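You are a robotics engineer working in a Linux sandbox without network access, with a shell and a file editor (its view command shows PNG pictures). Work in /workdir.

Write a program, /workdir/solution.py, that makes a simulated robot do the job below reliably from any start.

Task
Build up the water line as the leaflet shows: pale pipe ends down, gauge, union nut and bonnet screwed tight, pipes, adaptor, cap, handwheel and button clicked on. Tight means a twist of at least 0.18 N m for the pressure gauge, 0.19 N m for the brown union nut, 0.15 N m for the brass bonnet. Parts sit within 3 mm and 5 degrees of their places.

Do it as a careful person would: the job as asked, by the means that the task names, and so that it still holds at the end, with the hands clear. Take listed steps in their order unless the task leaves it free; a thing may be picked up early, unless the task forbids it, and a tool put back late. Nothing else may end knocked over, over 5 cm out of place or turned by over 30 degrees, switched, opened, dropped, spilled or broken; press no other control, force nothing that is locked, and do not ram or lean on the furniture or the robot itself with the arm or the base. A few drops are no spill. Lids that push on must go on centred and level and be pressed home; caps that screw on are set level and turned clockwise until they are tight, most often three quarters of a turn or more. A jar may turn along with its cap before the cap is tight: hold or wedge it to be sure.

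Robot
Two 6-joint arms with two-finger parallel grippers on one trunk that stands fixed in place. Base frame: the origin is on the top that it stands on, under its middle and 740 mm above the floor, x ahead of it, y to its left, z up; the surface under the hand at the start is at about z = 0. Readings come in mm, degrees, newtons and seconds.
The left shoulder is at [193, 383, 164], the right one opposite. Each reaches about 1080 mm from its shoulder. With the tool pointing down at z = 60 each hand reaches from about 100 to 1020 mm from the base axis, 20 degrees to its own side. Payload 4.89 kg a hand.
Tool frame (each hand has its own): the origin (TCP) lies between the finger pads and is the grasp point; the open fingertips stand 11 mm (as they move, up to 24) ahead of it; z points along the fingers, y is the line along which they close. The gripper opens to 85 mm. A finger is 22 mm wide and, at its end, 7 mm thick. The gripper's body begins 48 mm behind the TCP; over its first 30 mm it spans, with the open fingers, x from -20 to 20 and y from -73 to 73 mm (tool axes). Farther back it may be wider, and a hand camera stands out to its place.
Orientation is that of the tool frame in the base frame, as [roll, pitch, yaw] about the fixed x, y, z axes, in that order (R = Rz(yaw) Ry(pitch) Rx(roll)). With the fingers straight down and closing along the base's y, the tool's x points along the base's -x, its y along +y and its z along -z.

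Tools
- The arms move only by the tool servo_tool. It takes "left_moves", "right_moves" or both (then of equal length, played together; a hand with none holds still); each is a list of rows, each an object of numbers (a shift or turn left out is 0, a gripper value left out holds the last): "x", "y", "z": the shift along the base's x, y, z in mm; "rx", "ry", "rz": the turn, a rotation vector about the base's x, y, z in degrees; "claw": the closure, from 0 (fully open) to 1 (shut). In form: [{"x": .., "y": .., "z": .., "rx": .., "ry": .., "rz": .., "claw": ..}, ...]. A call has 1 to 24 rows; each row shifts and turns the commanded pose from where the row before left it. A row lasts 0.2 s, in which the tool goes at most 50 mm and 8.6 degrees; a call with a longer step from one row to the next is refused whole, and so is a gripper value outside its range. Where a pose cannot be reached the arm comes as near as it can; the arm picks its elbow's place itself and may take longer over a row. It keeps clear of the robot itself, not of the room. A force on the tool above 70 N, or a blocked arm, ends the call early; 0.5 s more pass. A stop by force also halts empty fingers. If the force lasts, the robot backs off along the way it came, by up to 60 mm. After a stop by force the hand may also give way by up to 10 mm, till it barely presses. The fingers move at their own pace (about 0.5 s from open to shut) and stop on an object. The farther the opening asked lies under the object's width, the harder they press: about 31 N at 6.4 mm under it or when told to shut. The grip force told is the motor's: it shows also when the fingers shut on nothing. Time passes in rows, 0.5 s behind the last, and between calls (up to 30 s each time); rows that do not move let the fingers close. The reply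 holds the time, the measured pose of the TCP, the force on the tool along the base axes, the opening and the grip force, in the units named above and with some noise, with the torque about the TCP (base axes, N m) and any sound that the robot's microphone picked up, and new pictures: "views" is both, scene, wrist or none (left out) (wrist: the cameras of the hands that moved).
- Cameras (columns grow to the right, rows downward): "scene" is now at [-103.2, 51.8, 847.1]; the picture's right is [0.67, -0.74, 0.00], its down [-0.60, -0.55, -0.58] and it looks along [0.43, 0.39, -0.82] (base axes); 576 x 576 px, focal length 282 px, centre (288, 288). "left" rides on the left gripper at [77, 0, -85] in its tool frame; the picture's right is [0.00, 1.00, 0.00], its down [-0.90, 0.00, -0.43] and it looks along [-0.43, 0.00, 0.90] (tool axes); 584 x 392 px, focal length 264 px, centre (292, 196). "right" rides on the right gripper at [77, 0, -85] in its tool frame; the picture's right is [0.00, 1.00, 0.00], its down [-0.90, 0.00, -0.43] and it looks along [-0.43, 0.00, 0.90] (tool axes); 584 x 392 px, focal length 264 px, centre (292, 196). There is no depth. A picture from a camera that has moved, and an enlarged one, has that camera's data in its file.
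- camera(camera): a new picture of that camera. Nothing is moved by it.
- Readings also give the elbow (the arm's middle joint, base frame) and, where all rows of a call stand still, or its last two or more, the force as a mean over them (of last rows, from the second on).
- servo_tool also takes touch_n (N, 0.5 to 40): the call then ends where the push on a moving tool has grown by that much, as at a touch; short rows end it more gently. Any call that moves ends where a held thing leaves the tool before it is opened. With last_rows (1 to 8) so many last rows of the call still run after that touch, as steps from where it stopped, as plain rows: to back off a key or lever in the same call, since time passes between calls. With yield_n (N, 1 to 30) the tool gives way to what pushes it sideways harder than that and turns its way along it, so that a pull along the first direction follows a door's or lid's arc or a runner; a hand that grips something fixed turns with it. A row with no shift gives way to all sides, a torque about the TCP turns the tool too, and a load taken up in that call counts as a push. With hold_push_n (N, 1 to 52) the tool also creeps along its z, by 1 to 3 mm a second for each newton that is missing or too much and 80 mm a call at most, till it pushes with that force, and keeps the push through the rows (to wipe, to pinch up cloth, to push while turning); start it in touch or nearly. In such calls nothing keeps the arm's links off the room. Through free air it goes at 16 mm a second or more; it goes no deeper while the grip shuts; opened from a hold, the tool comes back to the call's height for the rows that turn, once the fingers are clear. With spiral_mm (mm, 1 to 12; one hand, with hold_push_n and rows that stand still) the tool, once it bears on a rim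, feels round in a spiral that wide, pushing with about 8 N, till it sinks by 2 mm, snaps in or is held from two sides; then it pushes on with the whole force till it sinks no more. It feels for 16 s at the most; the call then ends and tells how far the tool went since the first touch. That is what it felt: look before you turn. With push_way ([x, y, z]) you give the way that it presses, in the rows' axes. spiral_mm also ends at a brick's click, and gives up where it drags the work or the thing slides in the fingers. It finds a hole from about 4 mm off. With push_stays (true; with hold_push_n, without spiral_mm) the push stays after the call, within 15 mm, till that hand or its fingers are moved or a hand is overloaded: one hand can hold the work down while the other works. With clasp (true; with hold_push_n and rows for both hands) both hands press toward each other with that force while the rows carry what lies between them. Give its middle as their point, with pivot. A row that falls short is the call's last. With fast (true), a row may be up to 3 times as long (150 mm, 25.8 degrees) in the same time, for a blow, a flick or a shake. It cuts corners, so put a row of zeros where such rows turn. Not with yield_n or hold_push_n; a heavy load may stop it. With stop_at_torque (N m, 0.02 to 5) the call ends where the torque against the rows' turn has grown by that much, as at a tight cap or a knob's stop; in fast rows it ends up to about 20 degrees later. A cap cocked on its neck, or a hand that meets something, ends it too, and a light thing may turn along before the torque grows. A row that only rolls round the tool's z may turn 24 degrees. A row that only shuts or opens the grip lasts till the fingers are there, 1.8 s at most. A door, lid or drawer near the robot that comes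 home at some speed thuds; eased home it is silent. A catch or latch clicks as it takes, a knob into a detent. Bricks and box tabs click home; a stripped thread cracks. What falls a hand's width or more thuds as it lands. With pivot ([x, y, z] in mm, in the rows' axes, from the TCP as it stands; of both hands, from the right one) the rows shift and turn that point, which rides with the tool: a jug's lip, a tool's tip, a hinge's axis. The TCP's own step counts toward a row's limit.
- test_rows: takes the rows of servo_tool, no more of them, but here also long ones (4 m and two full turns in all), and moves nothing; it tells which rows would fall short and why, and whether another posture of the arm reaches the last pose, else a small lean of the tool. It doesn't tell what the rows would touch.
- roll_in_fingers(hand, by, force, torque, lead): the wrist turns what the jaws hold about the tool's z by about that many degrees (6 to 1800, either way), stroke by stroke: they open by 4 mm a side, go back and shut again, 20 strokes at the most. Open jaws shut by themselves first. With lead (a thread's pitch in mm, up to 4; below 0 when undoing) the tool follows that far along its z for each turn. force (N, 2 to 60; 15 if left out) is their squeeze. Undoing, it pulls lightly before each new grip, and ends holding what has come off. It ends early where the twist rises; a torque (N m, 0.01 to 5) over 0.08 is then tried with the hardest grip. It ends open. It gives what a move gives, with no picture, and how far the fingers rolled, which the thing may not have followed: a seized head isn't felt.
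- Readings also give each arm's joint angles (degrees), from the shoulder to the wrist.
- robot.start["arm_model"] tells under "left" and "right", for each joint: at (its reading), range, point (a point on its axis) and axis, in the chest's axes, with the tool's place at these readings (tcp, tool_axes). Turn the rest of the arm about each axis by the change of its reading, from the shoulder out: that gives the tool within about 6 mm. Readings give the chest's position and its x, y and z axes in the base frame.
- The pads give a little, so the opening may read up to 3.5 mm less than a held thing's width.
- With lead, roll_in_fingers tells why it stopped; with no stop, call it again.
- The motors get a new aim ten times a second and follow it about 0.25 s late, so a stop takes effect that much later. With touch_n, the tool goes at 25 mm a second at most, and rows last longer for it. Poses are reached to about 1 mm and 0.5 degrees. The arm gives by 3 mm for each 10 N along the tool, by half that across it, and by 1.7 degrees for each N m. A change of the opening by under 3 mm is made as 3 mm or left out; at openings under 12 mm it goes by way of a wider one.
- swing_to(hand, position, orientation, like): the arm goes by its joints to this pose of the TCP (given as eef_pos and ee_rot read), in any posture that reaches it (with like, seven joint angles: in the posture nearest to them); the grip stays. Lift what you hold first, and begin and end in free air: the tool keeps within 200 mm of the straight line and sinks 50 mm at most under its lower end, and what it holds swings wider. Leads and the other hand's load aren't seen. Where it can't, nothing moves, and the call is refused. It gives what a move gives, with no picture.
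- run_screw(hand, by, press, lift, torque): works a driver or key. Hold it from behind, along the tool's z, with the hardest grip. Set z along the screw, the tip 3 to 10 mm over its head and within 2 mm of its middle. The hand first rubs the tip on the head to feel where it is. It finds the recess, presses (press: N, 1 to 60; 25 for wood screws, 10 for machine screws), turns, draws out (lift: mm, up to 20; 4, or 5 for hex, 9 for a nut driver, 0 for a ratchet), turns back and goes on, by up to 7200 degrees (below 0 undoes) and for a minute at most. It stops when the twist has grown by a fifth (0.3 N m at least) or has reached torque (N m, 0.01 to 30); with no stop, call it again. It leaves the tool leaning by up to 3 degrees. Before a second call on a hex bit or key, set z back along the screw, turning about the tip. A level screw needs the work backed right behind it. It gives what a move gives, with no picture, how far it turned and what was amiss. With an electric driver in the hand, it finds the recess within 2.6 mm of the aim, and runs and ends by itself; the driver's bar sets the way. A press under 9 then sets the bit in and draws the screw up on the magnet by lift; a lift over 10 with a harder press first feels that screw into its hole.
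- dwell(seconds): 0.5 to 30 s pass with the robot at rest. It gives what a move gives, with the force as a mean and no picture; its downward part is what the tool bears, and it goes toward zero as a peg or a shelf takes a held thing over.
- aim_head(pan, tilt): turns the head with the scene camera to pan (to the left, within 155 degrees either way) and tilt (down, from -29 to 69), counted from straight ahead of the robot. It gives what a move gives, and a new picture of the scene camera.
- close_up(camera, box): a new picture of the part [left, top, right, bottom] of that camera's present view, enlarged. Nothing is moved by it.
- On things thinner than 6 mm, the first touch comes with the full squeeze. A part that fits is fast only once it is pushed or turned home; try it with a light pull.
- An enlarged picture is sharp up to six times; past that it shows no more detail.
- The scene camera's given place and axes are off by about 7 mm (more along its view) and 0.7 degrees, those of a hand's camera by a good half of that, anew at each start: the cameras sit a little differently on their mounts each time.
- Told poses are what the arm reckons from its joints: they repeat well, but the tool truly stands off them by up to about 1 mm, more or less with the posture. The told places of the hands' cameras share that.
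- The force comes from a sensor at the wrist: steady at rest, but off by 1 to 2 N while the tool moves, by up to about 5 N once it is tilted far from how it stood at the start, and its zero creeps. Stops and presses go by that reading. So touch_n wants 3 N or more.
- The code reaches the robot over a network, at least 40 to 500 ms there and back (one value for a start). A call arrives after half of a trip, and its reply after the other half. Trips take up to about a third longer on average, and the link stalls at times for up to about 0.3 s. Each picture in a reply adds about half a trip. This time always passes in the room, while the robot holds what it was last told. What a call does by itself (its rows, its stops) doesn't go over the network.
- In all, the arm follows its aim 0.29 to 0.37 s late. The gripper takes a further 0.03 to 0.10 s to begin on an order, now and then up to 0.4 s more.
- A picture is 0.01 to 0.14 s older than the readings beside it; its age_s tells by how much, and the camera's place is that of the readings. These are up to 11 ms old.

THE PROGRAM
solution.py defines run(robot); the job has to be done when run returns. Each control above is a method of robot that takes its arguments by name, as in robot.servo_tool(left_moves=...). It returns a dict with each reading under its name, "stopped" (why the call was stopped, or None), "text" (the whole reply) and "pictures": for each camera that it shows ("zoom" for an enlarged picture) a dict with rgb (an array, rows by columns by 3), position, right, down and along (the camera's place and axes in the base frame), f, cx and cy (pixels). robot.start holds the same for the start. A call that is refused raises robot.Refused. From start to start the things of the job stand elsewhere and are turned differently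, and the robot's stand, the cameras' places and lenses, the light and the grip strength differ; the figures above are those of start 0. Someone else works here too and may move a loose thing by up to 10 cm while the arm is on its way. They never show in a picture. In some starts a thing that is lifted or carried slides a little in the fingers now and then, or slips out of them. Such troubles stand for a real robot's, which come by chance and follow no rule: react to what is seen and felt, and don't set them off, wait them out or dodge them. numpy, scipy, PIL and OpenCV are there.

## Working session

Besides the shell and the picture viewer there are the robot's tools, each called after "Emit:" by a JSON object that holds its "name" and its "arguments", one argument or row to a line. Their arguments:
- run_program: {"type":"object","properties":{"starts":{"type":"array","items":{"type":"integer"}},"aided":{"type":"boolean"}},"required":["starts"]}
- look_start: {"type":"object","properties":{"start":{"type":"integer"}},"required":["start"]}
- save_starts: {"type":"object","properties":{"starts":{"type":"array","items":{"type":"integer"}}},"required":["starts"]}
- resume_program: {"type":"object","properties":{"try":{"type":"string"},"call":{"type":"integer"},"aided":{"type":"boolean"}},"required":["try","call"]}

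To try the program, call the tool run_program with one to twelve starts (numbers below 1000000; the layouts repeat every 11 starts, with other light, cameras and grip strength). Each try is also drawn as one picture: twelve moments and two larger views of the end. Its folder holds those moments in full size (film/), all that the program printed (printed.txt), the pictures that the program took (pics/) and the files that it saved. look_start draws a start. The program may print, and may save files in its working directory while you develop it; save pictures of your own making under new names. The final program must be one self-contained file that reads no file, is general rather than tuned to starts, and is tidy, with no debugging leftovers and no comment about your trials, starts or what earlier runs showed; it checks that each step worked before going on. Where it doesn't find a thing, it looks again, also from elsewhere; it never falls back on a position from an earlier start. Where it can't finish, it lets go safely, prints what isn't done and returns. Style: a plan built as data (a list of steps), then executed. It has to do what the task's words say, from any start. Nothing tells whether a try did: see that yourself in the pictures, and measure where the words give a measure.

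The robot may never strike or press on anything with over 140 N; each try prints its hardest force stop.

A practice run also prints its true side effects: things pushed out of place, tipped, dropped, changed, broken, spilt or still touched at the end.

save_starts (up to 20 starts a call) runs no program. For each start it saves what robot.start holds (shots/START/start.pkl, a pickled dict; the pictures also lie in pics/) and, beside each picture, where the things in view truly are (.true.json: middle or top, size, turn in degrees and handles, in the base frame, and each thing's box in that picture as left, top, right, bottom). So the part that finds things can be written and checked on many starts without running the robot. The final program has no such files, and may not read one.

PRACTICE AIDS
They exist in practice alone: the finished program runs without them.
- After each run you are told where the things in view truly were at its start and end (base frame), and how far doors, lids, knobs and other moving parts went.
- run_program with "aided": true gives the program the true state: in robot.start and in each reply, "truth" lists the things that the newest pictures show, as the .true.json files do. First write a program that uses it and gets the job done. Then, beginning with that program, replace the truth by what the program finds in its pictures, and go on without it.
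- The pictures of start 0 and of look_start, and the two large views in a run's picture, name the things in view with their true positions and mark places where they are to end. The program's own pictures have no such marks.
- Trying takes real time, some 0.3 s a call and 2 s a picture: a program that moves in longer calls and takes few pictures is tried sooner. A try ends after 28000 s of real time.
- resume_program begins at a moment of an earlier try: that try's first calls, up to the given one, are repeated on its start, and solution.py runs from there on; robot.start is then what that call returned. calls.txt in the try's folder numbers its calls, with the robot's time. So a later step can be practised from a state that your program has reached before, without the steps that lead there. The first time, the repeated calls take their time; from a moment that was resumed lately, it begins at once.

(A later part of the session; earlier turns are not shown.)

View /tmp/a.png

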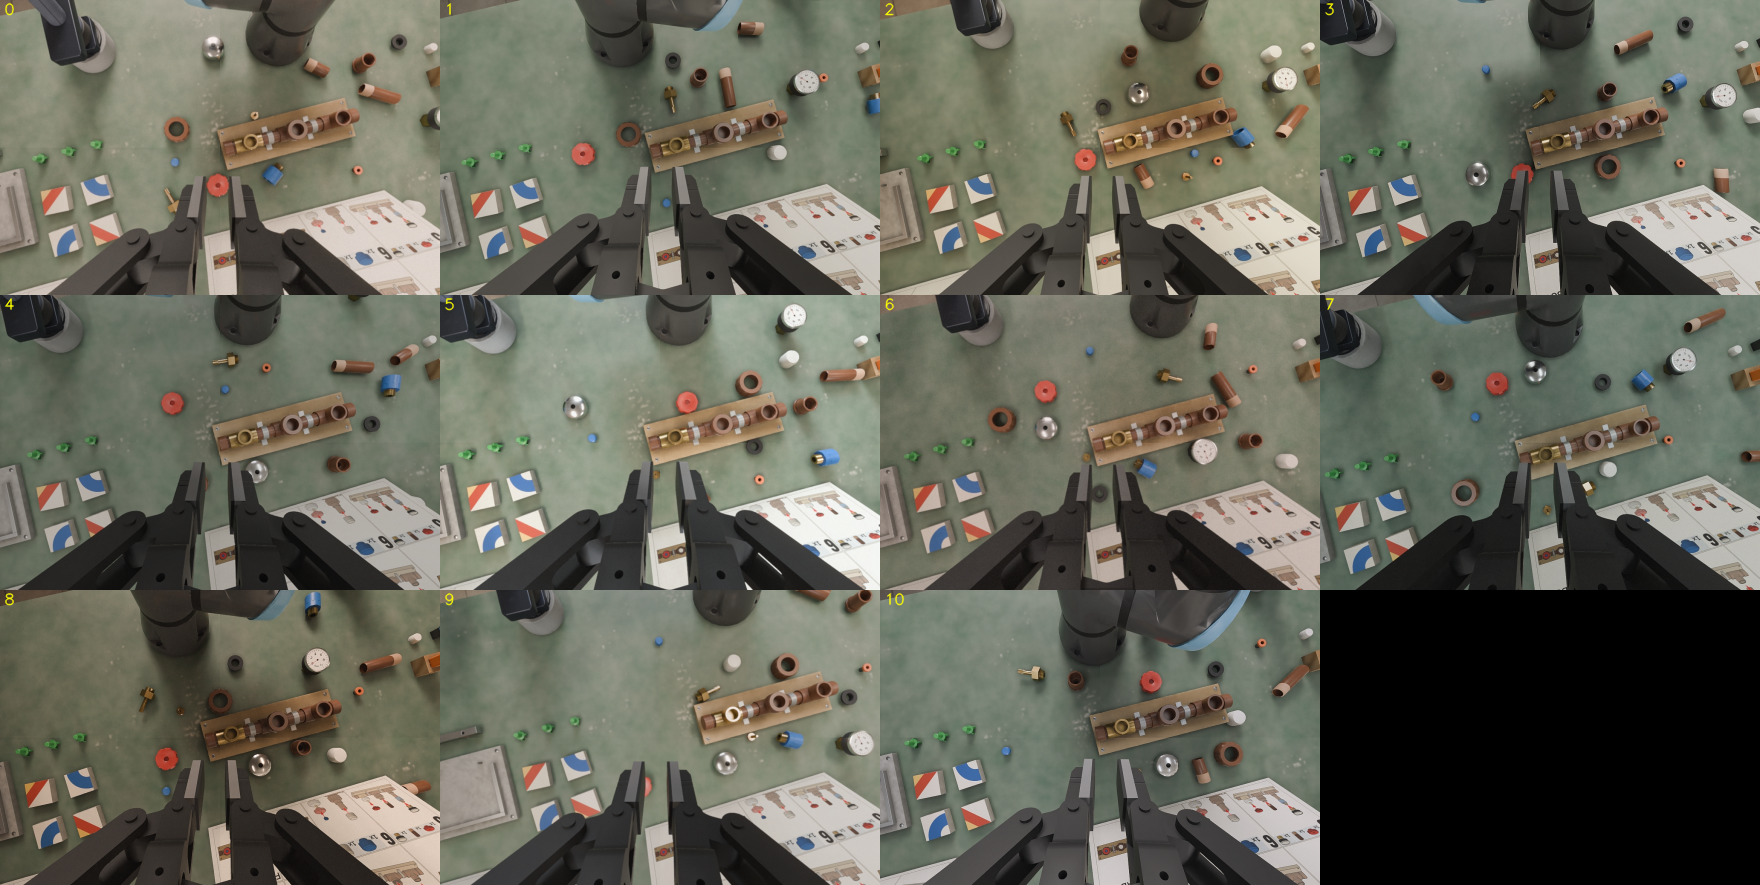

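```bash
cd /workdir && wc -l src/*.py dev/*.py && cat src/10_head.py src/20_shape.py
```

```text
    94 src/10_head.py
   130 src/20_shape.py
    94 src/30_data.py
   126 src/40_arm.py
   179 src/50_view.py
   159 src/60_plan.py
    62 src/65_grip.py
   123 src/70_hand.py
   109 src/80_carry.py
    27 dev/cal0.py
    10 dev/draw.py
    19 dev/e1.py
    27 dev/e2.py
    30 dev/e3.py
    18 dev/e4.py
    44 dev/fitself.py
    31 dev/fitself2.py
    22 dev/grid.py
    73 dev/kin0.py
  1076 dev/lib.py
    12 dev/mont.py
    59 dev/refine.py
    25 dev/s1.py
    12 dev/s2.py
    14 dev/shapes.py
    14 dev/show.py
     7 dev/t1.py
    25 dev/t2.py
    12 dev/t3.py
    19 dev/t4.py
     6 dev/t5.py
    38 dev/v0.py
   165 dev/x0.py
    18 dev/x1.py
  2879 total
"""Builds up the water line of the leaflet with the arm that stands nearest to its manifold.

Every part is a solid of revolution. Its outline serves to find it in the hand camera's pictures, to measure
its pose (on the bench, in the fingers and on the line), to choose grips and to keep the arm clear of it.
Lengths are in mm and angles in degrees. A pose is a 4 x 4 matrix; a part's origin is the middle of the end
that goes down, and its z runs along its axis.
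"""
import heapq
from dataclasses import dataclass
from functools import cache, cached_property
from itertools import islice

import cv2
import numpy as np
from scipy import ndimage
from scipy.optimize import least_squares
from scipy.spatial.transform import Rotation

UP = np.array([0.0, 0.0, 1.0])


class Trouble(Exception):
    """An attempt went wrong; the step looks again and starts over."""


# ---------------------------------------------------------------- poses

def pose(shift=(0, 0, 0), turn=(0, 0, 0)):
    """The pose with this position and this rotation vector."""
    result = np.eye(4)
    result[:3, :3] = Rotation.from_rotvec(turn, degrees=True).as_matrix()
    result[:3, 3] = shift
    return result


def spin(angle):
    return pose(turn=(0, 0, angle))


def pitch(angle):
    return pose(turn=(0, angle, 0))


def along(length):
    return pose((0, 0, length))


def invert(frame):
    return np.linalg.inv(frame)


def apply(frame, points):
    return np.asarray(points, float) @ frame[:3, :3].T + frame[:3, 3]


def difference(start, end):
    """Shift and rotation vector, in base axes, that lead from one pose to another."""
    turn = Rotation.from_matrix(end[:3, :3] @ start[:3, :3].T).as_rotvec(degrees=True)
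    return np.r_[end[:3, 3] - start[:3, 3], turn]


def lean(frame):
    """Angle between a pose's z and the vertical."""
    return float(np.degrees(np.arccos(np.clip(frame[2, 2], -1, 1))))


def slant(tool):
    """Angle between the fingers and straight down."""
    return 180 - lean(tool)


def norm(vectors):
    return np.linalg.norm(vectors, axis=-1)


def unit(vectors):
    return vectors / np.maximum(norm(vectors), 1e-9)[..., None]


def dot(a, b):
    return np.sum(a * b, axis=-1)


def lattice(*axes):
    """All combinations of the given coordinates, one a row."""
    return np.stack(np.meshgrid(*axes, indexing="ij"), -1).reshape(-1, len(axes)).astype(float)


def segment_distance(points, start, end):
    way = end - start
    share = np.clip(dot(points - start, way) / dot(way, way), 0, 1)
    return norm(points - start - share[..., None] * way)


# ---------------------------------------------------------------- shapes

MATERIALS = ("bench", "brown", "pale", "blue", "brass", "red", "orange", "black", "white", "steel", "wood")


def revolve(section, angle):
    """Points or vectors (radial, axial) turned about the axis by angles in radians."""
    radial, axial = np.asarray(section, float).T
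    return np.stack(np.broadcast_arrays(radial * np.cos(angle), radial * np.sin(angle), axial), -1)


class Shape:
    """A solid of revolution, from its outline: (radius, height, material up to the next corner), anticlockwise.

    rough lists the corners that are truly ribbed or six-sided; their edges are trusted less.
    """

    CELL = 0.2

    def __init__(self, *outline, rough=()):
        self.corners = np.array([corner[:2] for corner in outline], float)
        self.materials = np.array([MATERIALS.index(corner[2]) for corner in outline])
        self.radius, self.height = self.corners.max(0)
        self.middle = np.array([0, 0, self.height / 2])
        self.reach = float(norm(self.corners - [0, self.height / 2]).max())
        self.faces = list(zip(self.corners, np.roll(self.corners, -1, 0)))
        self.trust = np.where(np.isin(np.arange(len(outline)), rough), 0.3, 1.0)

    @cached_property
    def section(self):
        """Material of each cell of the half section, 0 for air."""
        pixels = np.rint(self.corners / self.CELL + [0, 1]).astype(np.int32)
        size = pixels.max(0)[::-1] + 2
        solid = cv2.fillPoly(np.zeros(size, np.uint8), [pixels], 1)
        skin = np.zeros(size, np.uint8)
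        for a, b, material in zip(pixels, np.roll(pixels, -1, 0), self.materials):
            if a[0] + b[0] > 0:
                cv2.line(skin, a.tolist(), b.tolist(), int(material))
        nearest = ndimage.distance_transform_edt(skin == 0, return_distances=False, return_indices=True)
        return skin[tuple(nearest)] * solid

    @cached_property
    def core(self):
        """The half section less a thin skin, so that a surface does not hide itself."""
        return cv2.erode((self.section > 0).astype(np.uint8), np.ones((3, 3), np.uint8))

    def _look_up(self, table, points):
        row = np.clip(points[..., 2] / self.CELL + 1.5, 0, table.shape[0] - 1).astype(int)
        column = np.minimum(np.hypot(points[..., 0], points[..., 1]) / self.CELL + 0.5, table.shape[1] - 1)
        return table[row, column.astype(int)]

    def cast(self, eye, rays):
        """The material that each ray from the eye meets first, 0 for none."""
        depth = dot(self.middle - eye, rays)[:, None] + np.arange(-self.reach, self.reach, 0.8)
        met = self._look_up(self.section, eye + depth[..., None] * rays[:, None])
        return met[np.arange(len(met)), (met > 0).argmax(1)]

    def hides(self, eye, points):
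        steps = np.arange(0.7, 2 * self.reach, 0.7)[:, None]
        return self._look_up(self.core, points[:, None] + steps * unit(eye - points)[:, None]).any(1)

    @cached_property
    def rims(self):
        """Points round each corner, their directions, the normals of the faces there, and which are creases."""
        normals = unit(np.roll(self.corners, -1, 0) - self.corners)[:, ::-1] * [1, -1]
        creases = (dot(normals, np.roll(normals, 1, 0)) < 0.82) | (self.materials != np.roll(self.materials, 1))
        counts = np.where(self.corners[:, 0] > 0, 24 + 2 * self.corners[:, 0], 0).astype(int)
        corner = np.repeat(np.arange(len(counts)), counts)
        angle = np.concatenate([np.linspace(0, 2 * np.pi, count, endpoint=False) for count in counts])
        faces = np.stack([revolve(normals[corner - 1], angle), revolve(normals[corner], angle)])
        ways = revolve([1, 0], angle + np.pi / 2) * self.trust[corner, None]
        return revolve(self.corners[corner], angle), ways, faces, creases[corner]

    def edges(self, eye):
        """Points and directions (as long as their trust) of the rims and flanks that show as edges from the eye."""
        rims, ways, faces, creases = self.rims
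        facing = (dot(faces, eye - rims) > 0).sum(0)
        shown = (facing == 1) | (creases & (facing == 2))
        points, directions = [rims[shown]], [ways[shown]]
        for (start, end), trust in zip(self.faces, np.maximum(self.trust, np.roll(self.trust, -1))):
            widening, rise = end - start
            grazing = (rise * start[0] + widening * (eye[2] - start[1])) / (rise * np.hypot(*eye[:2]) + 1e-9)
            if rise > 1 and start[0] > 0 and abs(grazing) < 1:
                flank = np.linspace(start, end, int(rise / 1.5) + 3)[1:-1]
                for angle in np.arctan2(eye[1], eye[0]) + np.array([-1, 1]) * np.arccos(grazing):
                    points.append(revolve(flank, angle))
                    directions.append(np.tile(trust * revolve(unit(end - start), angle), (len(flank), 1)))
        points, directions = np.concatenate(points), np.concatenate(directions)
        seen = ~self.hides(eye, points)
        return points[seen], directions[seen]

    def skin(self, spacing):
        """Points all over the surface."""
        rings = np.concatenate([np.linspace(a, b, int(norm(b - a) / spacing) + 2)[:-1] for a, b in self.faces])
        counts = (2 * np.pi * rings[:, 0] / spacing).astype(int) + 1
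        angles = [np.linspace(0, 2 * np.pi, count, endpoint=False) for count in counts]
        return revolve(np.repeat(rings, counts, 0), np.concatenate(angles))

    def lowest(self, frame):
        """Height of the lowest point in this pose."""
        sine = np.hypot(frame[0, 2], frame[1, 2])
        return float(frame[2, 3] + np.min(self.corners[:, 1] * frame[2, 2] - self.corners[:, 0] * sine))

    def resting(self, place, heading, leaning, level=0.0):
        """The pose on a level surface, with the middle over this place and the axis leaning to this heading."""
        frame = spin(heading) @ pitch(leaning) @ pose(-self.middle)
        return pose((place[0], place[1], level - self.lowest(frame))) @ frame

    @cached_property
    def weight(self):
        """Height of the centre of mass."""
        row, column = np.nonzero(self.section)
        return np.average((row - 1) * self.CELL, weights=column)

    @cached_property
    def settles(self):
        """For each whole degree of lean, the lean to which the shape falls when it is let go on a level surface."""
        angles = np.radians(np.arange(181))[:, None]
        height = np.max((self.weight - self.corners[:, 1]) * np.cos(angles) + self.corners[:, 0] * np.sin(angles), 1)
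        leans = np.arange(181)
        for _ in range(180):
            around = np.clip(leans[:, None] + np.arange(-3, 4), 0, 180)
            leans = around[np.arange(181), height[around].argmin(1)]
        return leans

    @property
    def rests(self):
        return np.unique(self.settles)
```

```bash
cd /workdir && cat src/30_data.py src/40_arm.py src/50_view.py
```

```text
# ---------------------------------------------------------------- the kit

@dataclass(frozen=True, eq=False)
class Part:
    name: str
    shape: Shape
    bands: tuple          # where fingers may hold it: (lowest height, highest height, width); the first is for fitting
    tips: float           # the fingertips' height on the part when it is held from above for fitting
    squeeze: float = 85   # how far under its width the jaws are told to shut

    @cached_property
    def skin(self):
        return self.shape.skin(1.4)


def pipe(name, length, tips):
    outline = Shape((11, 0, "pale"), (12.5, 0.5, "pale"), (12.5, 20, "brown"), (12.5, length - 0.2, "brown"),
                    (11, length, "brown"))
    return Part(name, outline, ((2, length - 1, 25),), tips)


LONG_PIPE = pipe("long brown pipe", 85, tips=62)
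SHORT_PIPE = pipe("short brown pipe", 52, tips=30)
ADAPTOR = Part("blue adaptor", Shape(
    (12.8, 0, "blue"), (17, 0, "blue"), (16.9, 30, "blue"), (10.2, 30, "brass"), (10, 42.6, "brass"),
    (6, 42.6, "brass"), (6, 18, "blue"), (12.8, 18, "blue"), rough=[2]), ((0, 30, 34),), tips=10)
STRAINER = Part("orange strainer washer", Shape(
    (0, 0, "steel"), (5, 0, "steel"), (5.3, 12.3, "orange"), (9.3, 12.3, "orange"), (9.4, 16, "orange"),
    (3.9, 16, "orange"), (3.9, 12, "black"), (0, 12, "black")), ((12, 16, 18.5),), tips=11, squeeze=3)
GAUGE = Part("pressure gauge", Shape(
    (10, 0, "brass"), (15.4, 0, "brass"), (15.4, 17, "brass"), (6.7, 17, "brass"), (6.7, 24, "black"),
    (24, 24, "black"), (26, 26, "black"), (26.3, 41, "steel"), (26.5, 46, "steel"), (24.5, 46.4, "white"),
    (0, 46.4, "white"), (0, 14, "brass"), (10, 14, "brass"), rough=[0, 1, 2, 3, 4, 12]), ((26, 46, 52.5),), tips=27)
GASKET = Part("black union gasket", Shape(
    (9, 0, "black"), (12, 0, "black"), (12, 7.2, "black"), (18, 7.2, "black"), (18, 11.2, "black"),
    (8.9, 11, "black")), ((7, 11, 36),), tips=6, squeeze=12)
TAIL = Part("brown union tail", Shape(
    (6, 0, "brown"), (8.2, 0, "brown"), (8.5, 5.5, "brown"), (18.5, 5.5, "brown"), (18.5, 9.8, "brown"),
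    (16, 10.1, "brown"), (16, 35, "brown"), (12.75, 35, "brown"), (12.75, 17, "brown"), (6, 17, "brown")),
    ((11, 35, 31.5), (5, 10, 37)), tips=16)
NUT = Part("brown union nut", Shape(
    (20.7, 0, "brown"), (26.5, 0, "brown"), (26.6, 20.8, "brown"), (25, 23, "brown"), (16.6, 23, "brown"),
    (16.7, 18.7, "brown"), (20.7, 18.7, "brown"), rough=[1, 2]), ((0, 21, 53),), tips=5)
CAP = Part("white test cap", Shape(
    (12.8, 0, "white"), (16.3, 0, "white"), (16.3, 20.5, "white"), (14.1, 24.2, "white"), (0, 24.2, "white"),
    (0, 19.5, "white"), (12.8, 19.5, "white")), ((0, 22, 32.5),), tips=7)
JUMPER = Part("brass jumper", Shape(
    (0, 0, "red"), (8.6, 0, "red"), (8.7, 3, "brass"), (9, 4.8, "brass"), (3, 5.2, "brass"), (3, 28.8, "brass"),
    (0, 29, "brass")), ((6, 29, 6), (0, 5, 18)), tips=20)
BONNET = Part("brass bonnet", Shape(
    (4.2, 0, "brass"), (9.7, 0, "brass"), (10, 8, "brass"), (14.1, 8, "brass"), (14.1, 22, "brass"),
    (4.2, 22, "brass"), (4.3, 56.5, "brass"), (0, 56.5, "brass"), (0, 20, "brass"), (4.2, 20, "brass"),
    rough=[3, 4]), ((8, 22, 31), (24, 57, 9)), tips=11)
DOME = Part("chrome cover dome", Shape(
    (24, 0, "steel"), (26.1, 0, "steel"), (25.3, 10, "steel"), (24, 18, "steel"), (17, 22.4, "steel"),
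    (5.1, 23, "steel"), (5.1, 20, "steel"), (17, 19.5, "steel"), (22, 17, "steel")), ((0, 11, 52),), tips=2.5)
HANDWHEEL = Part("red handwheel", Shape(
    (4.7, 0, "red"), (8.5, 0, "red"), (8.5, 10, "red"), (23.3, 10, "red"), (23.5, 20, "red"), (22, 22.2, "red"),
    (5.4, 21.6, "red"), (5.4, 16, "red"), (0, 16, "red"), (0, 13, "red"), (4.7, 13, "red"), rough=[3, 4]),
    ((10, 21, 46),), tips=7)
BUTTON = Part("blue index button", Shape(
    (0, 0, "blue"), (4.7, 0, "blue"), (4.7, 4.7, "blue"), (8.4, 4.7, "blue"), (8.5, 11.8, "blue"), (7, 13.4, "blue"),
    (0, 13.4, "blue")), ((5, 12, 17),), tips=6)

PARTS = (LONG_PIPE, SHORT_PIPE, ADAPTOR, STRAINER, GAUGE, GASKET, TAIL, NUT, CAP, JUMPER, BONNET, DOME,
         HANDWHEEL, BUTTON)


@dataclass(frozen=True, eq=False)
class Port:
    """An upright opening of the manifold, whose origin is on the bench under its middle and whose y runs along it."""
    offset: float
    outer: float
    inner: float

    RIM = 70.2
    middle, reach = np.array([0, 0, RIM]), 20

    @cached_property
    def shape(self):
        return Shape((self.inner, 0, "brown"), (self.outer, 0, "brown"), (self.outer, self.RIM, "brown"),
                     (self.inner, self.RIM, "brown"))

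    def edges(self, eye):
        points, directions = self.shape.edges(eye)
        rim = points[:, 2] == self.RIM
        return points[rim], directions[rim]


VALVE, UNION, TEE = PORTS = Port(-95, 14.6, 10.65), Port(0, 19.1, 12.25), Port(95, 16.3, 12.8)
BOARD = (40, 140, 20)      # half width, half length and height of the manifold's board
RUN = (17, 136, 56)        # the same of the pipe run on it


# ---------------------------------------------------------------- the arm

CAMERA = np.array([77.0, 0.0, -85.0])      # in the tool frame
FINGERS_DOWN = pitch(180)


def fingertips(opening):
    """How far the fingertips stand ahead of the TCP."""
    return float(np.sqrt(57 ** 2 - (opening / 2 - 4.5) ** 2) - 31.5)


def balls(points, radius):
    return np.c_[points, np.full(len(points), radius)]


def pad_points(opening):
    """Points on the two fingers, in the tool frame."""
    half, tip = opening / 2, fingertips(opening)
    pad = lattice(np.linspace(-11, 11, 7), half + np.array([0, 3.5, 7]), tip - np.array([0, 8, 20, 36]))
    back = lattice([-8, -3, 3, 8], [half + 13], tip - np.array([6, 16, 28]))
    finger = np.r_[pad, back]
    return np.r_[finger, finger * [1, -1, 1]]


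def hand_balls(opening):
    """Balls (x, y, z, radius) that fill the hand behind the fingers, with its camera, in the tool frame."""
    half, tip = opening / 2, fingertips(opening)
    links = np.array([[0, half + 12, tip - 42], [0, half + 17, tip - 52], [0, 0.7 * half + 27, 0.5 * tip - 66],
                      [0, 0.45 * half + 37, -80], [0, half / 2 + 6, tip - 58], [0, 20, -62], [0, 0, -62]])
    links = np.r_[links + [7, 0, 0], links - [7, 0, 0]]
    return np.r_[balls(np.r_[links, links * [1, -1, 1]], 14),
                 balls(lattice([0], [0], [-110, -140, -175, -210, -242, -265]), 46),
                 balls(lattice([68, 88], [-12, 12], [-97, -115]), 19),
                 balls(lattice([-43], [-10, 10], [-94, -120]), 19)]


def lowest_of_hand(tool, opening):
    hand = np.r_[hand_balls(opening), balls(pad_points(opening), -2)]
    return float(np.min(apply(tool, hand[:, :3])[:, 2] - hand[:, 3]))


class Arm:
    """Kinematics of one six-joint arm. Joint values come as rows of six; the left arm mirrors the right one."""

    UPPER, FORE, OFFSET, WRIST, TOOL, LINK = 425.0, 392.0, 134.0, 100.0, 242.0, 72.0
    LOW, HIGH = np.array([-165, -80, 12, -60, 18, -171]), np.array([165, 100, 162, 265, 162, 171])
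    MAST = np.array([[-65.0, 0, 0], [-90.0, 0, 600]])

    def __init__(self, side, start):
        self.shoulder = np.array(start["chest position"]) + start["arm_model"][side]["point"][0]
        self.mirror = np.array([1, 1 if side == "right" else -1, 1])

    def _links(self, joints):
        pan, lift, elbow, bend, swing, roll = np.radians(joints).T[..., None]
        ahead = np.c_[np.cos(pan), np.sin(pan), 0 * pan]
        aside = np.cross(UP, ahead)
        dip = lift + elbow - bend
        link = ahead * np.cos(dip) - UP * np.sin(dip)
        z = aside * np.cos(swing) - (UP * np.cos(dip) + ahead * np.sin(dip)) * np.sin(swing)
        x = -link * np.cos(roll) - np.cross(z, link) * np.sin(roll)
        upper = self.UPPER * (ahead * np.sin(lift) + UP * np.cos(lift))
        fore = self.FORE * (ahead * np.sin(lift + elbow) + UP * np.cos(lift + elbow))
        return [vector * self.mirror for vector in (aside, upper, fore, link, x, z)]

    def tool(self, joints):
        """The tool's pose for each row of joint values."""
        aside, upper, fore, link, x, z = self._links(joints)
        tcp = self.shoulder + upper + fore + self.OFFSET * aside + self.WRIST * link + self.TOOL * z
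        frames = np.tile(np.eye(4), (len(joints), 1, 1))
        frames[:, :3] = np.stack([x, np.cross(z, x), z, tcp], -1)
        return frames

    def joints(self, frames):
        """Joint values for each tool pose, elbow up; a row of NaN where it is out of reach."""
        frames = np.asarray(frames)
        x, z = frames[:, :3, 0] * self.mirror, frames[:, :3, 2] * self.mirror
        centre = (frames[:, :3, 3] - self.shoulder) * self.mirror - self.TOOL * z
        with np.errstate(invalid="ignore"):
            span = np.hypot(centre[:, 0], centre[:, 1])
            pan = np.arctan2(centre[:, 1], centre[:, 0]) - np.arcsin(self.OFFSET / span)
            ahead = np.c_[np.cos(pan), np.sin(pan), 0 * pan]
            swing = np.arccos(dot(z, np.cross(UP, ahead)))
            dip = np.arctan2(-dot(z, ahead), -z[:, 2])
            link = ahead * np.cos(dip)[:, None] - UP * np.sin(dip)[:, None]
            out, up = dot(centre - self.WRIST * link, ahead), centre[:, 2] - self.WRIST * link[:, 2]
            elbow = np.arccos((out ** 2 + up ** 2 - self.UPPER ** 2 - self.FORE ** 2) / (2 * self.UPPER * self.FORE))
            lift = np.arctan2(out, up) - np.arctan2(self.FORE * np.sin(elbow), self.UPPER + self.FORE * np.cos(elbow))
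            roll = np.arctan2(-dot(x, np.cross(z, link)), -dot(x, link))
            joints = np.degrees(np.c_[pan, lift, elbow, lift + elbow - dip, swing, roll])
            joints[~((joints > self.LOW) & (joints < self.HIGH)).all(1) | (span < self.OFFSET + 20)] = np.nan
        return joints

    def link_balls(self, joints):
        """Centres of balls of the radius LINK that fill the forearm and the wrist."""
        aside, upper, fore, link = self._links(joints)[:4]
        shares = [(0.4, 0, 0), (0.6, 0, 0), (0.8, 0, 0), (1.03, -10, 0), (1, 60, 0), (1, 134, -20), (1, 134, 40)]
        return np.stack([self.shoulder + upper + a * fore + b * aside + c * link for a, b, c in shares], 1)

    def covers(self, joints, points):
        """Which of the points (one list for each row of joint values) lie in the base, shoulder or upper arm."""
        aside, upper = (vector[:, None] for vector in self._links(joints)[:2])
        root = self.shoulder + 138 * aside
        return (segment_distance(points, self.shoulder * [1, 1, 0], self.shoulder) < 78) \
            | (segment_distance(points, self.shoulder, root) < 72) | (segment_distance(points, root, root + upper) < 72)

    def self_gap(self, joints, opening):
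        """How much nearer the controller lets the arm come to the robot's own body."""
        aside, upper, fore, link, x, z = (vector[:, None] for vector in self._links(joints))
        wrist = self.shoulder + upper + fore + self.OFFSET * aside
        hand = np.array([[0, opening / 2 + 2, 2, 25], [0, -opening / 2 - 2, 2, 25], [84, 0, -102, 23],
                         [0, opening / 5 + 33, -53, 37], [0, -opening / 5 - 33, -53, 37], [0, 0, -150, 47],
                         [0, 0, -215, 47], [0, 0, -280, 47], [-43, 0, -110, 21]])
        centres = wrist + self.WRIST * link + hand[:, :1] * x + hand[:, 1:2] * np.cross(z, x) \
            + (self.TOOL + hand[:, 2:3]) * z
        centres = np.concatenate([centres, wrist + np.array([[13], [94]]) * link], 1)
        radii = np.r_[hand[:, 3], 75, 75]
        root = self.shoulder + 136 * aside
        body = np.minimum(segment_distance(centres, root, root + upper) - 78.5,
                          segment_distance(centres, self.shoulder * [1, 1, 0], self.shoulder) - 89)
        body = np.minimum(body, segment_distance(centres, *self.MAST) - 50) - radii
        forearm = segment_distance(centres[:, :5], self.shoulder + upper, self.shoulder + upper + fore) - 50 - radii[:5]
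        elbow = self.shoulder + upper + np.array([[0], [70], [140]]) * aside
        mast = segment_distance(np.concatenate([elbow, elbow[:, 2:] - 0.3 * upper], 1), *self.MAST) - 90
        return np.concatenate([body, forearm, mast], 1).min(1)


# ---------------------------------------------------------------- pictures

class Lens:
    """A camera's pose and optics."""

    def __init__(self, frame, focal, centre, size):
        self.frame, self.focal, self.centre, self.size = frame, focal, centre, size

    @property
    def eye(self):
        return self.frame[:3, 3]

    def project(self, points):
        local = (points - self.eye) @ self.frame[:3, :3]
        return self.centre + self.focal * local[..., :2] / np.maximum(local[..., 2:], 1)

    def rays(self, pixels):
        return unit(np.c_[(pixels - self.centre) / self.focal, np.ones(len(pixels))]) @ self.frame[:3, :3].T

    def scale(self, points):
        """Pixels to the millimetre at these points."""
        return self.focal / np.maximum((points - self.eye) @ self.frame[:3, 2], 1)

    def within(self, pixels):
        return ((pixels > 2) & (pixels < self.size - 3)).all(-1)


class View(Lens):
    """A picture of the hand camera, with the fingers that stand in front of it."""

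    def __init__(self, picture, mount, tool, opening):
        axes = Rotation.from_matrix(np.column_stack([picture["right"], picture["down"], picture["along"]]))
        self.told = pose(picture["position"], axes.as_rotvec(degrees=True))
        self.rgb, self.tool, self.opening, self.widened = picture["rgb"], tool, opening, {}
        centre = np.array([picture["cx"], picture["cy"]]) - 0.5
        super().__init__(self.told @ mount, picture["f"], centre, np.array(self.rgb.shape[1::-1]))

    @cached_property
    def smooth(self):
        return cv2.GaussianBlur(self.rgb.astype(np.float32), (0, 0), 0.9)

    @cached_property
    def relief(self):
        """For each of eight directions, how clearly an edge runs across it at each pixel (0 to 1)."""
        dx, dy = (cv2.Sobel(self.smooth, cv2.CV_32F, *order) / 8 for order in ((1, 0), (0, 1)))
        slopes = np.stack([norm(dx * float(np.cos(a)) + dy * float(np.sin(a))) for a in np.arange(8) * np.pi / 8])
        steepest = slopes.max(0)
        return (slopes > 0.9 * steepest) * steepest ** 2 / (steepest ** 2 + 12)

    def merit(self, points, directions, shifts, tolerance):
        """How well these edges lie on the picture's edges, within a tolerance, after each of the shifts."""
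        size = 2 * int(tolerance * self.scale(points.mean(0))) + 1
        if size not in self.widened:
            self.widened[size] = np.stack([cv2.dilate(layer, np.ones((size, size))) for layer in self.relief])
        normals = self.across(points, directions)[1]
        layer = np.rint(np.arctan2(normals[:, 1], normals[:, 0]) * 8 / np.pi).astype(int) % 8
        pixels = np.clip(self.project(points + shifts[:, None]) + 0.5, 0, self.size - 1).astype(int)
        return np.average(self.widened[size][layer, pixels[..., 1], pixels[..., 0]], 1, norm(directions))

    @staticmethod
    def sample(image, pixels):
        pixels = pixels.astype(np.float32)
        return cv2.remap(image, pixels[..., 0], pixels[..., 1], cv2.INTER_LINEAR, borderMode=cv2.BORDER_REPLICATE)

    def behind_fingers(self, points):
        """Which points the fingers and their links hide, or nearly."""
        half, tip = self.opening / 2, fingertips(self.opening)
        to_tool = invert(self.tool)
        eye, points = apply(to_tool, self.eye), apply(to_tool, points)
        hidden = np.zeros(len(points), bool)
        for box in ([(-12, half - 1, tip - 45), (12, half + 14, tip + 1)],
                    [(-21, half - 6, -90), (21, half + 36, tip - 38)], [(-24, -1, -90), (24, 45, -46)]):
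            for side in (1, -1):
                with np.errstate(divide="ignore", invalid="ignore"):
                    cuts = (np.array(box)[:, None] * [1, side, 1] - eye) / (points - eye)
                enter, leave = cuts.min(0).max(1), cuts.max(0).min(1)
                hidden |= (enter < leave) & (enter < 1)
        return hidden

    def across(self, points, directions):
        """Where edges should lie in the picture, and their normals there."""
        pixels = self.project(points)
        way = unit(self.project(points + 0.05 * directions) - pixels)
        return pixels, np.c_[way[:, 1], -way[:, 0]]

    def match(self, points, directions, distance):
        """The strongest nearby edge for each model point: its pixel, its normal and a weight (0 for none)."""
        pixels, normals = self.across(points, directions)
        reach = max(2, int(distance * self.scale(points.mean(0)) + 0.5))
        line = pixels[:, None] + np.arange(-reach - 2, reach + 3)[:, None] * normals[:, None]
        beside = 1.5 * np.c_[-normals[:, 1], normals[:, 0]][:, None]
        colours = sum(self.sample(self.smooth, line + side * beside) for side in (-1, 0, 1)) / 3
        contrast = norm(colours[:, 2:] - colours[:, :-2]) / 2
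        steps, middle = np.arange(-reach, reach + 1), contrast[:, 1:-1]
        peaks = middle * (middle >= contrast[:, :-2]) * (middle >= contrast[:, 2:]) * np.exp(-(steps / reach) ** 2)
        best = peaks.argmax(1)
        before, peak, after = (contrast[np.arange(len(points)), best + k] for k in range(3))
        offset = steps[best] + np.clip(0.5 * (before - after) / np.minimum(before - 2 * peak + after, -1e-6), -1, 1)
        found = pixels + offset[:, None] * normals
        return found, normals, norm(directions) * (peaks.max(1) > 1.2) * self.within(found) * peak / (peak + 4)

    def misfit(self, points, found, normals, weights):
        """Weighted distances, in mm at the points, between model points and their matched edges."""
        return dot(self.project(points) - found, normals) * weights / self.scale(points)


def visible_edges(model, frame, view, others=()):
    """The model's edges, in its own frame, that neither the fingers nor the other (shape, pose) pairs hide."""
    points, directions = model.edges(apply(invert(frame), view.eye))
    placed = apply(frame, points)
    seen = view.within(view.project(placed)) & ~view.behind_fingers(placed)
    for shape, other in others:
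        seen &= ~shape.hides(apply(invert(other), view.eye), apply(invert(other), placed))
    return points[seen], directions[seen]


def placed(frame, edges):
    return apply(frame, edges[0]), edges[1] @ frame[:3, :3].T


def steps(reach, step):
    """A lattice about zero, out to the reach along each axis."""
    return lattice(*[np.arange(-int(far / step), int(far / step) + 1) * step for far in reach])


def locate(model, views, guess, spread, reach, axes=np.eye(4), others=(), tolerance=0.5):
    """Lays a model's edges on those in the views; gives its pose and the share of its edges that were found.

    The model is shifted along the axes and turned about its middle: spread tells how far each of these six
    values may well lie from the guess (0: not at all), and reach how far they are searched.
    """
    spread, pivot = np.array(spread, float), pose(apply(guess, model.middle) - axes[:3, 3]) @ axes
    free, nominal = spread > 0, invert(pivot) @ guess

    def place(values):
        return pivot @ pose(values[:3], values[3:]) @ nominal

    def oddness(values):
        return 0.012 * np.log1p((values[..., free] / spread[free]) ** 2).sum(-1)

    def search(turn):
        frame, shifts = place(np.r_[0, 0, 0, turn]), steps(reach[:3], 1.7 * tolerance)
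        values = np.c_[shifts, np.tile(turn, (len(shifts), 1))]
        merits = -oddness(values)
        for view in views:
            edges = placed(frame, [half[::2] for half in visible_edges(model, frame, view, others)])
            if len(edges[0]) >= 6:
                merits += view.merit(*edges, shifts @ axes[:3, :3].T, tolerance) / len(views)
        return merits.max(), values[merits.argmax()]

    def refine(values):
        for distance in (2.6 * tolerance, 2 * tolerance, 0.7, 0.6):
            frame = place(values)
            seen = [(view, visible_edges(model, frame, view, others)) for view in views]
            seen = [(view, edges, view.match(*placed(frame, edges), distance))
                    for view, edges in seen if len(edges[0]) >= 12]
            if not seen:
                return values, 0.0

            def misfits(trial):
                values[free] = trial
                moved = place(values)
                return np.concatenate([view.misfit(apply(moved, edges[0]), *match) for view, edges, match in seen])

            def residuals(trial):
                misfit = misfits(trial)
                softened = misfit / (1 + (3 * misfit / distance) ** 2) ** 0.25
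                return np.r_[25 * softened * np.sqrt(len(seen) / len(misfit)), trial / spread[free]]

            left = misfits(least_squares(residuals, values[free], x_scale=spread[free], max_nfev=10).x)
        found = np.abs(left) < 0.4 * np.concatenate([match[2] for _, _, match in seen])
        return values, np.average(found, weights=np.concatenate([norm(edges[1]) for _, edges, _ in seen]))

    turns = steps(reach[3:], np.degrees(2.5 * tolerance / model.reach))
    starts = sorted(map(search, turns), key=lambda start: -start[0])[:3]
    values, support = max((refine(values) for _, values in starts), key=lambda end: end[1] - oddness(end[0]))
    return place(values), float(support)
```

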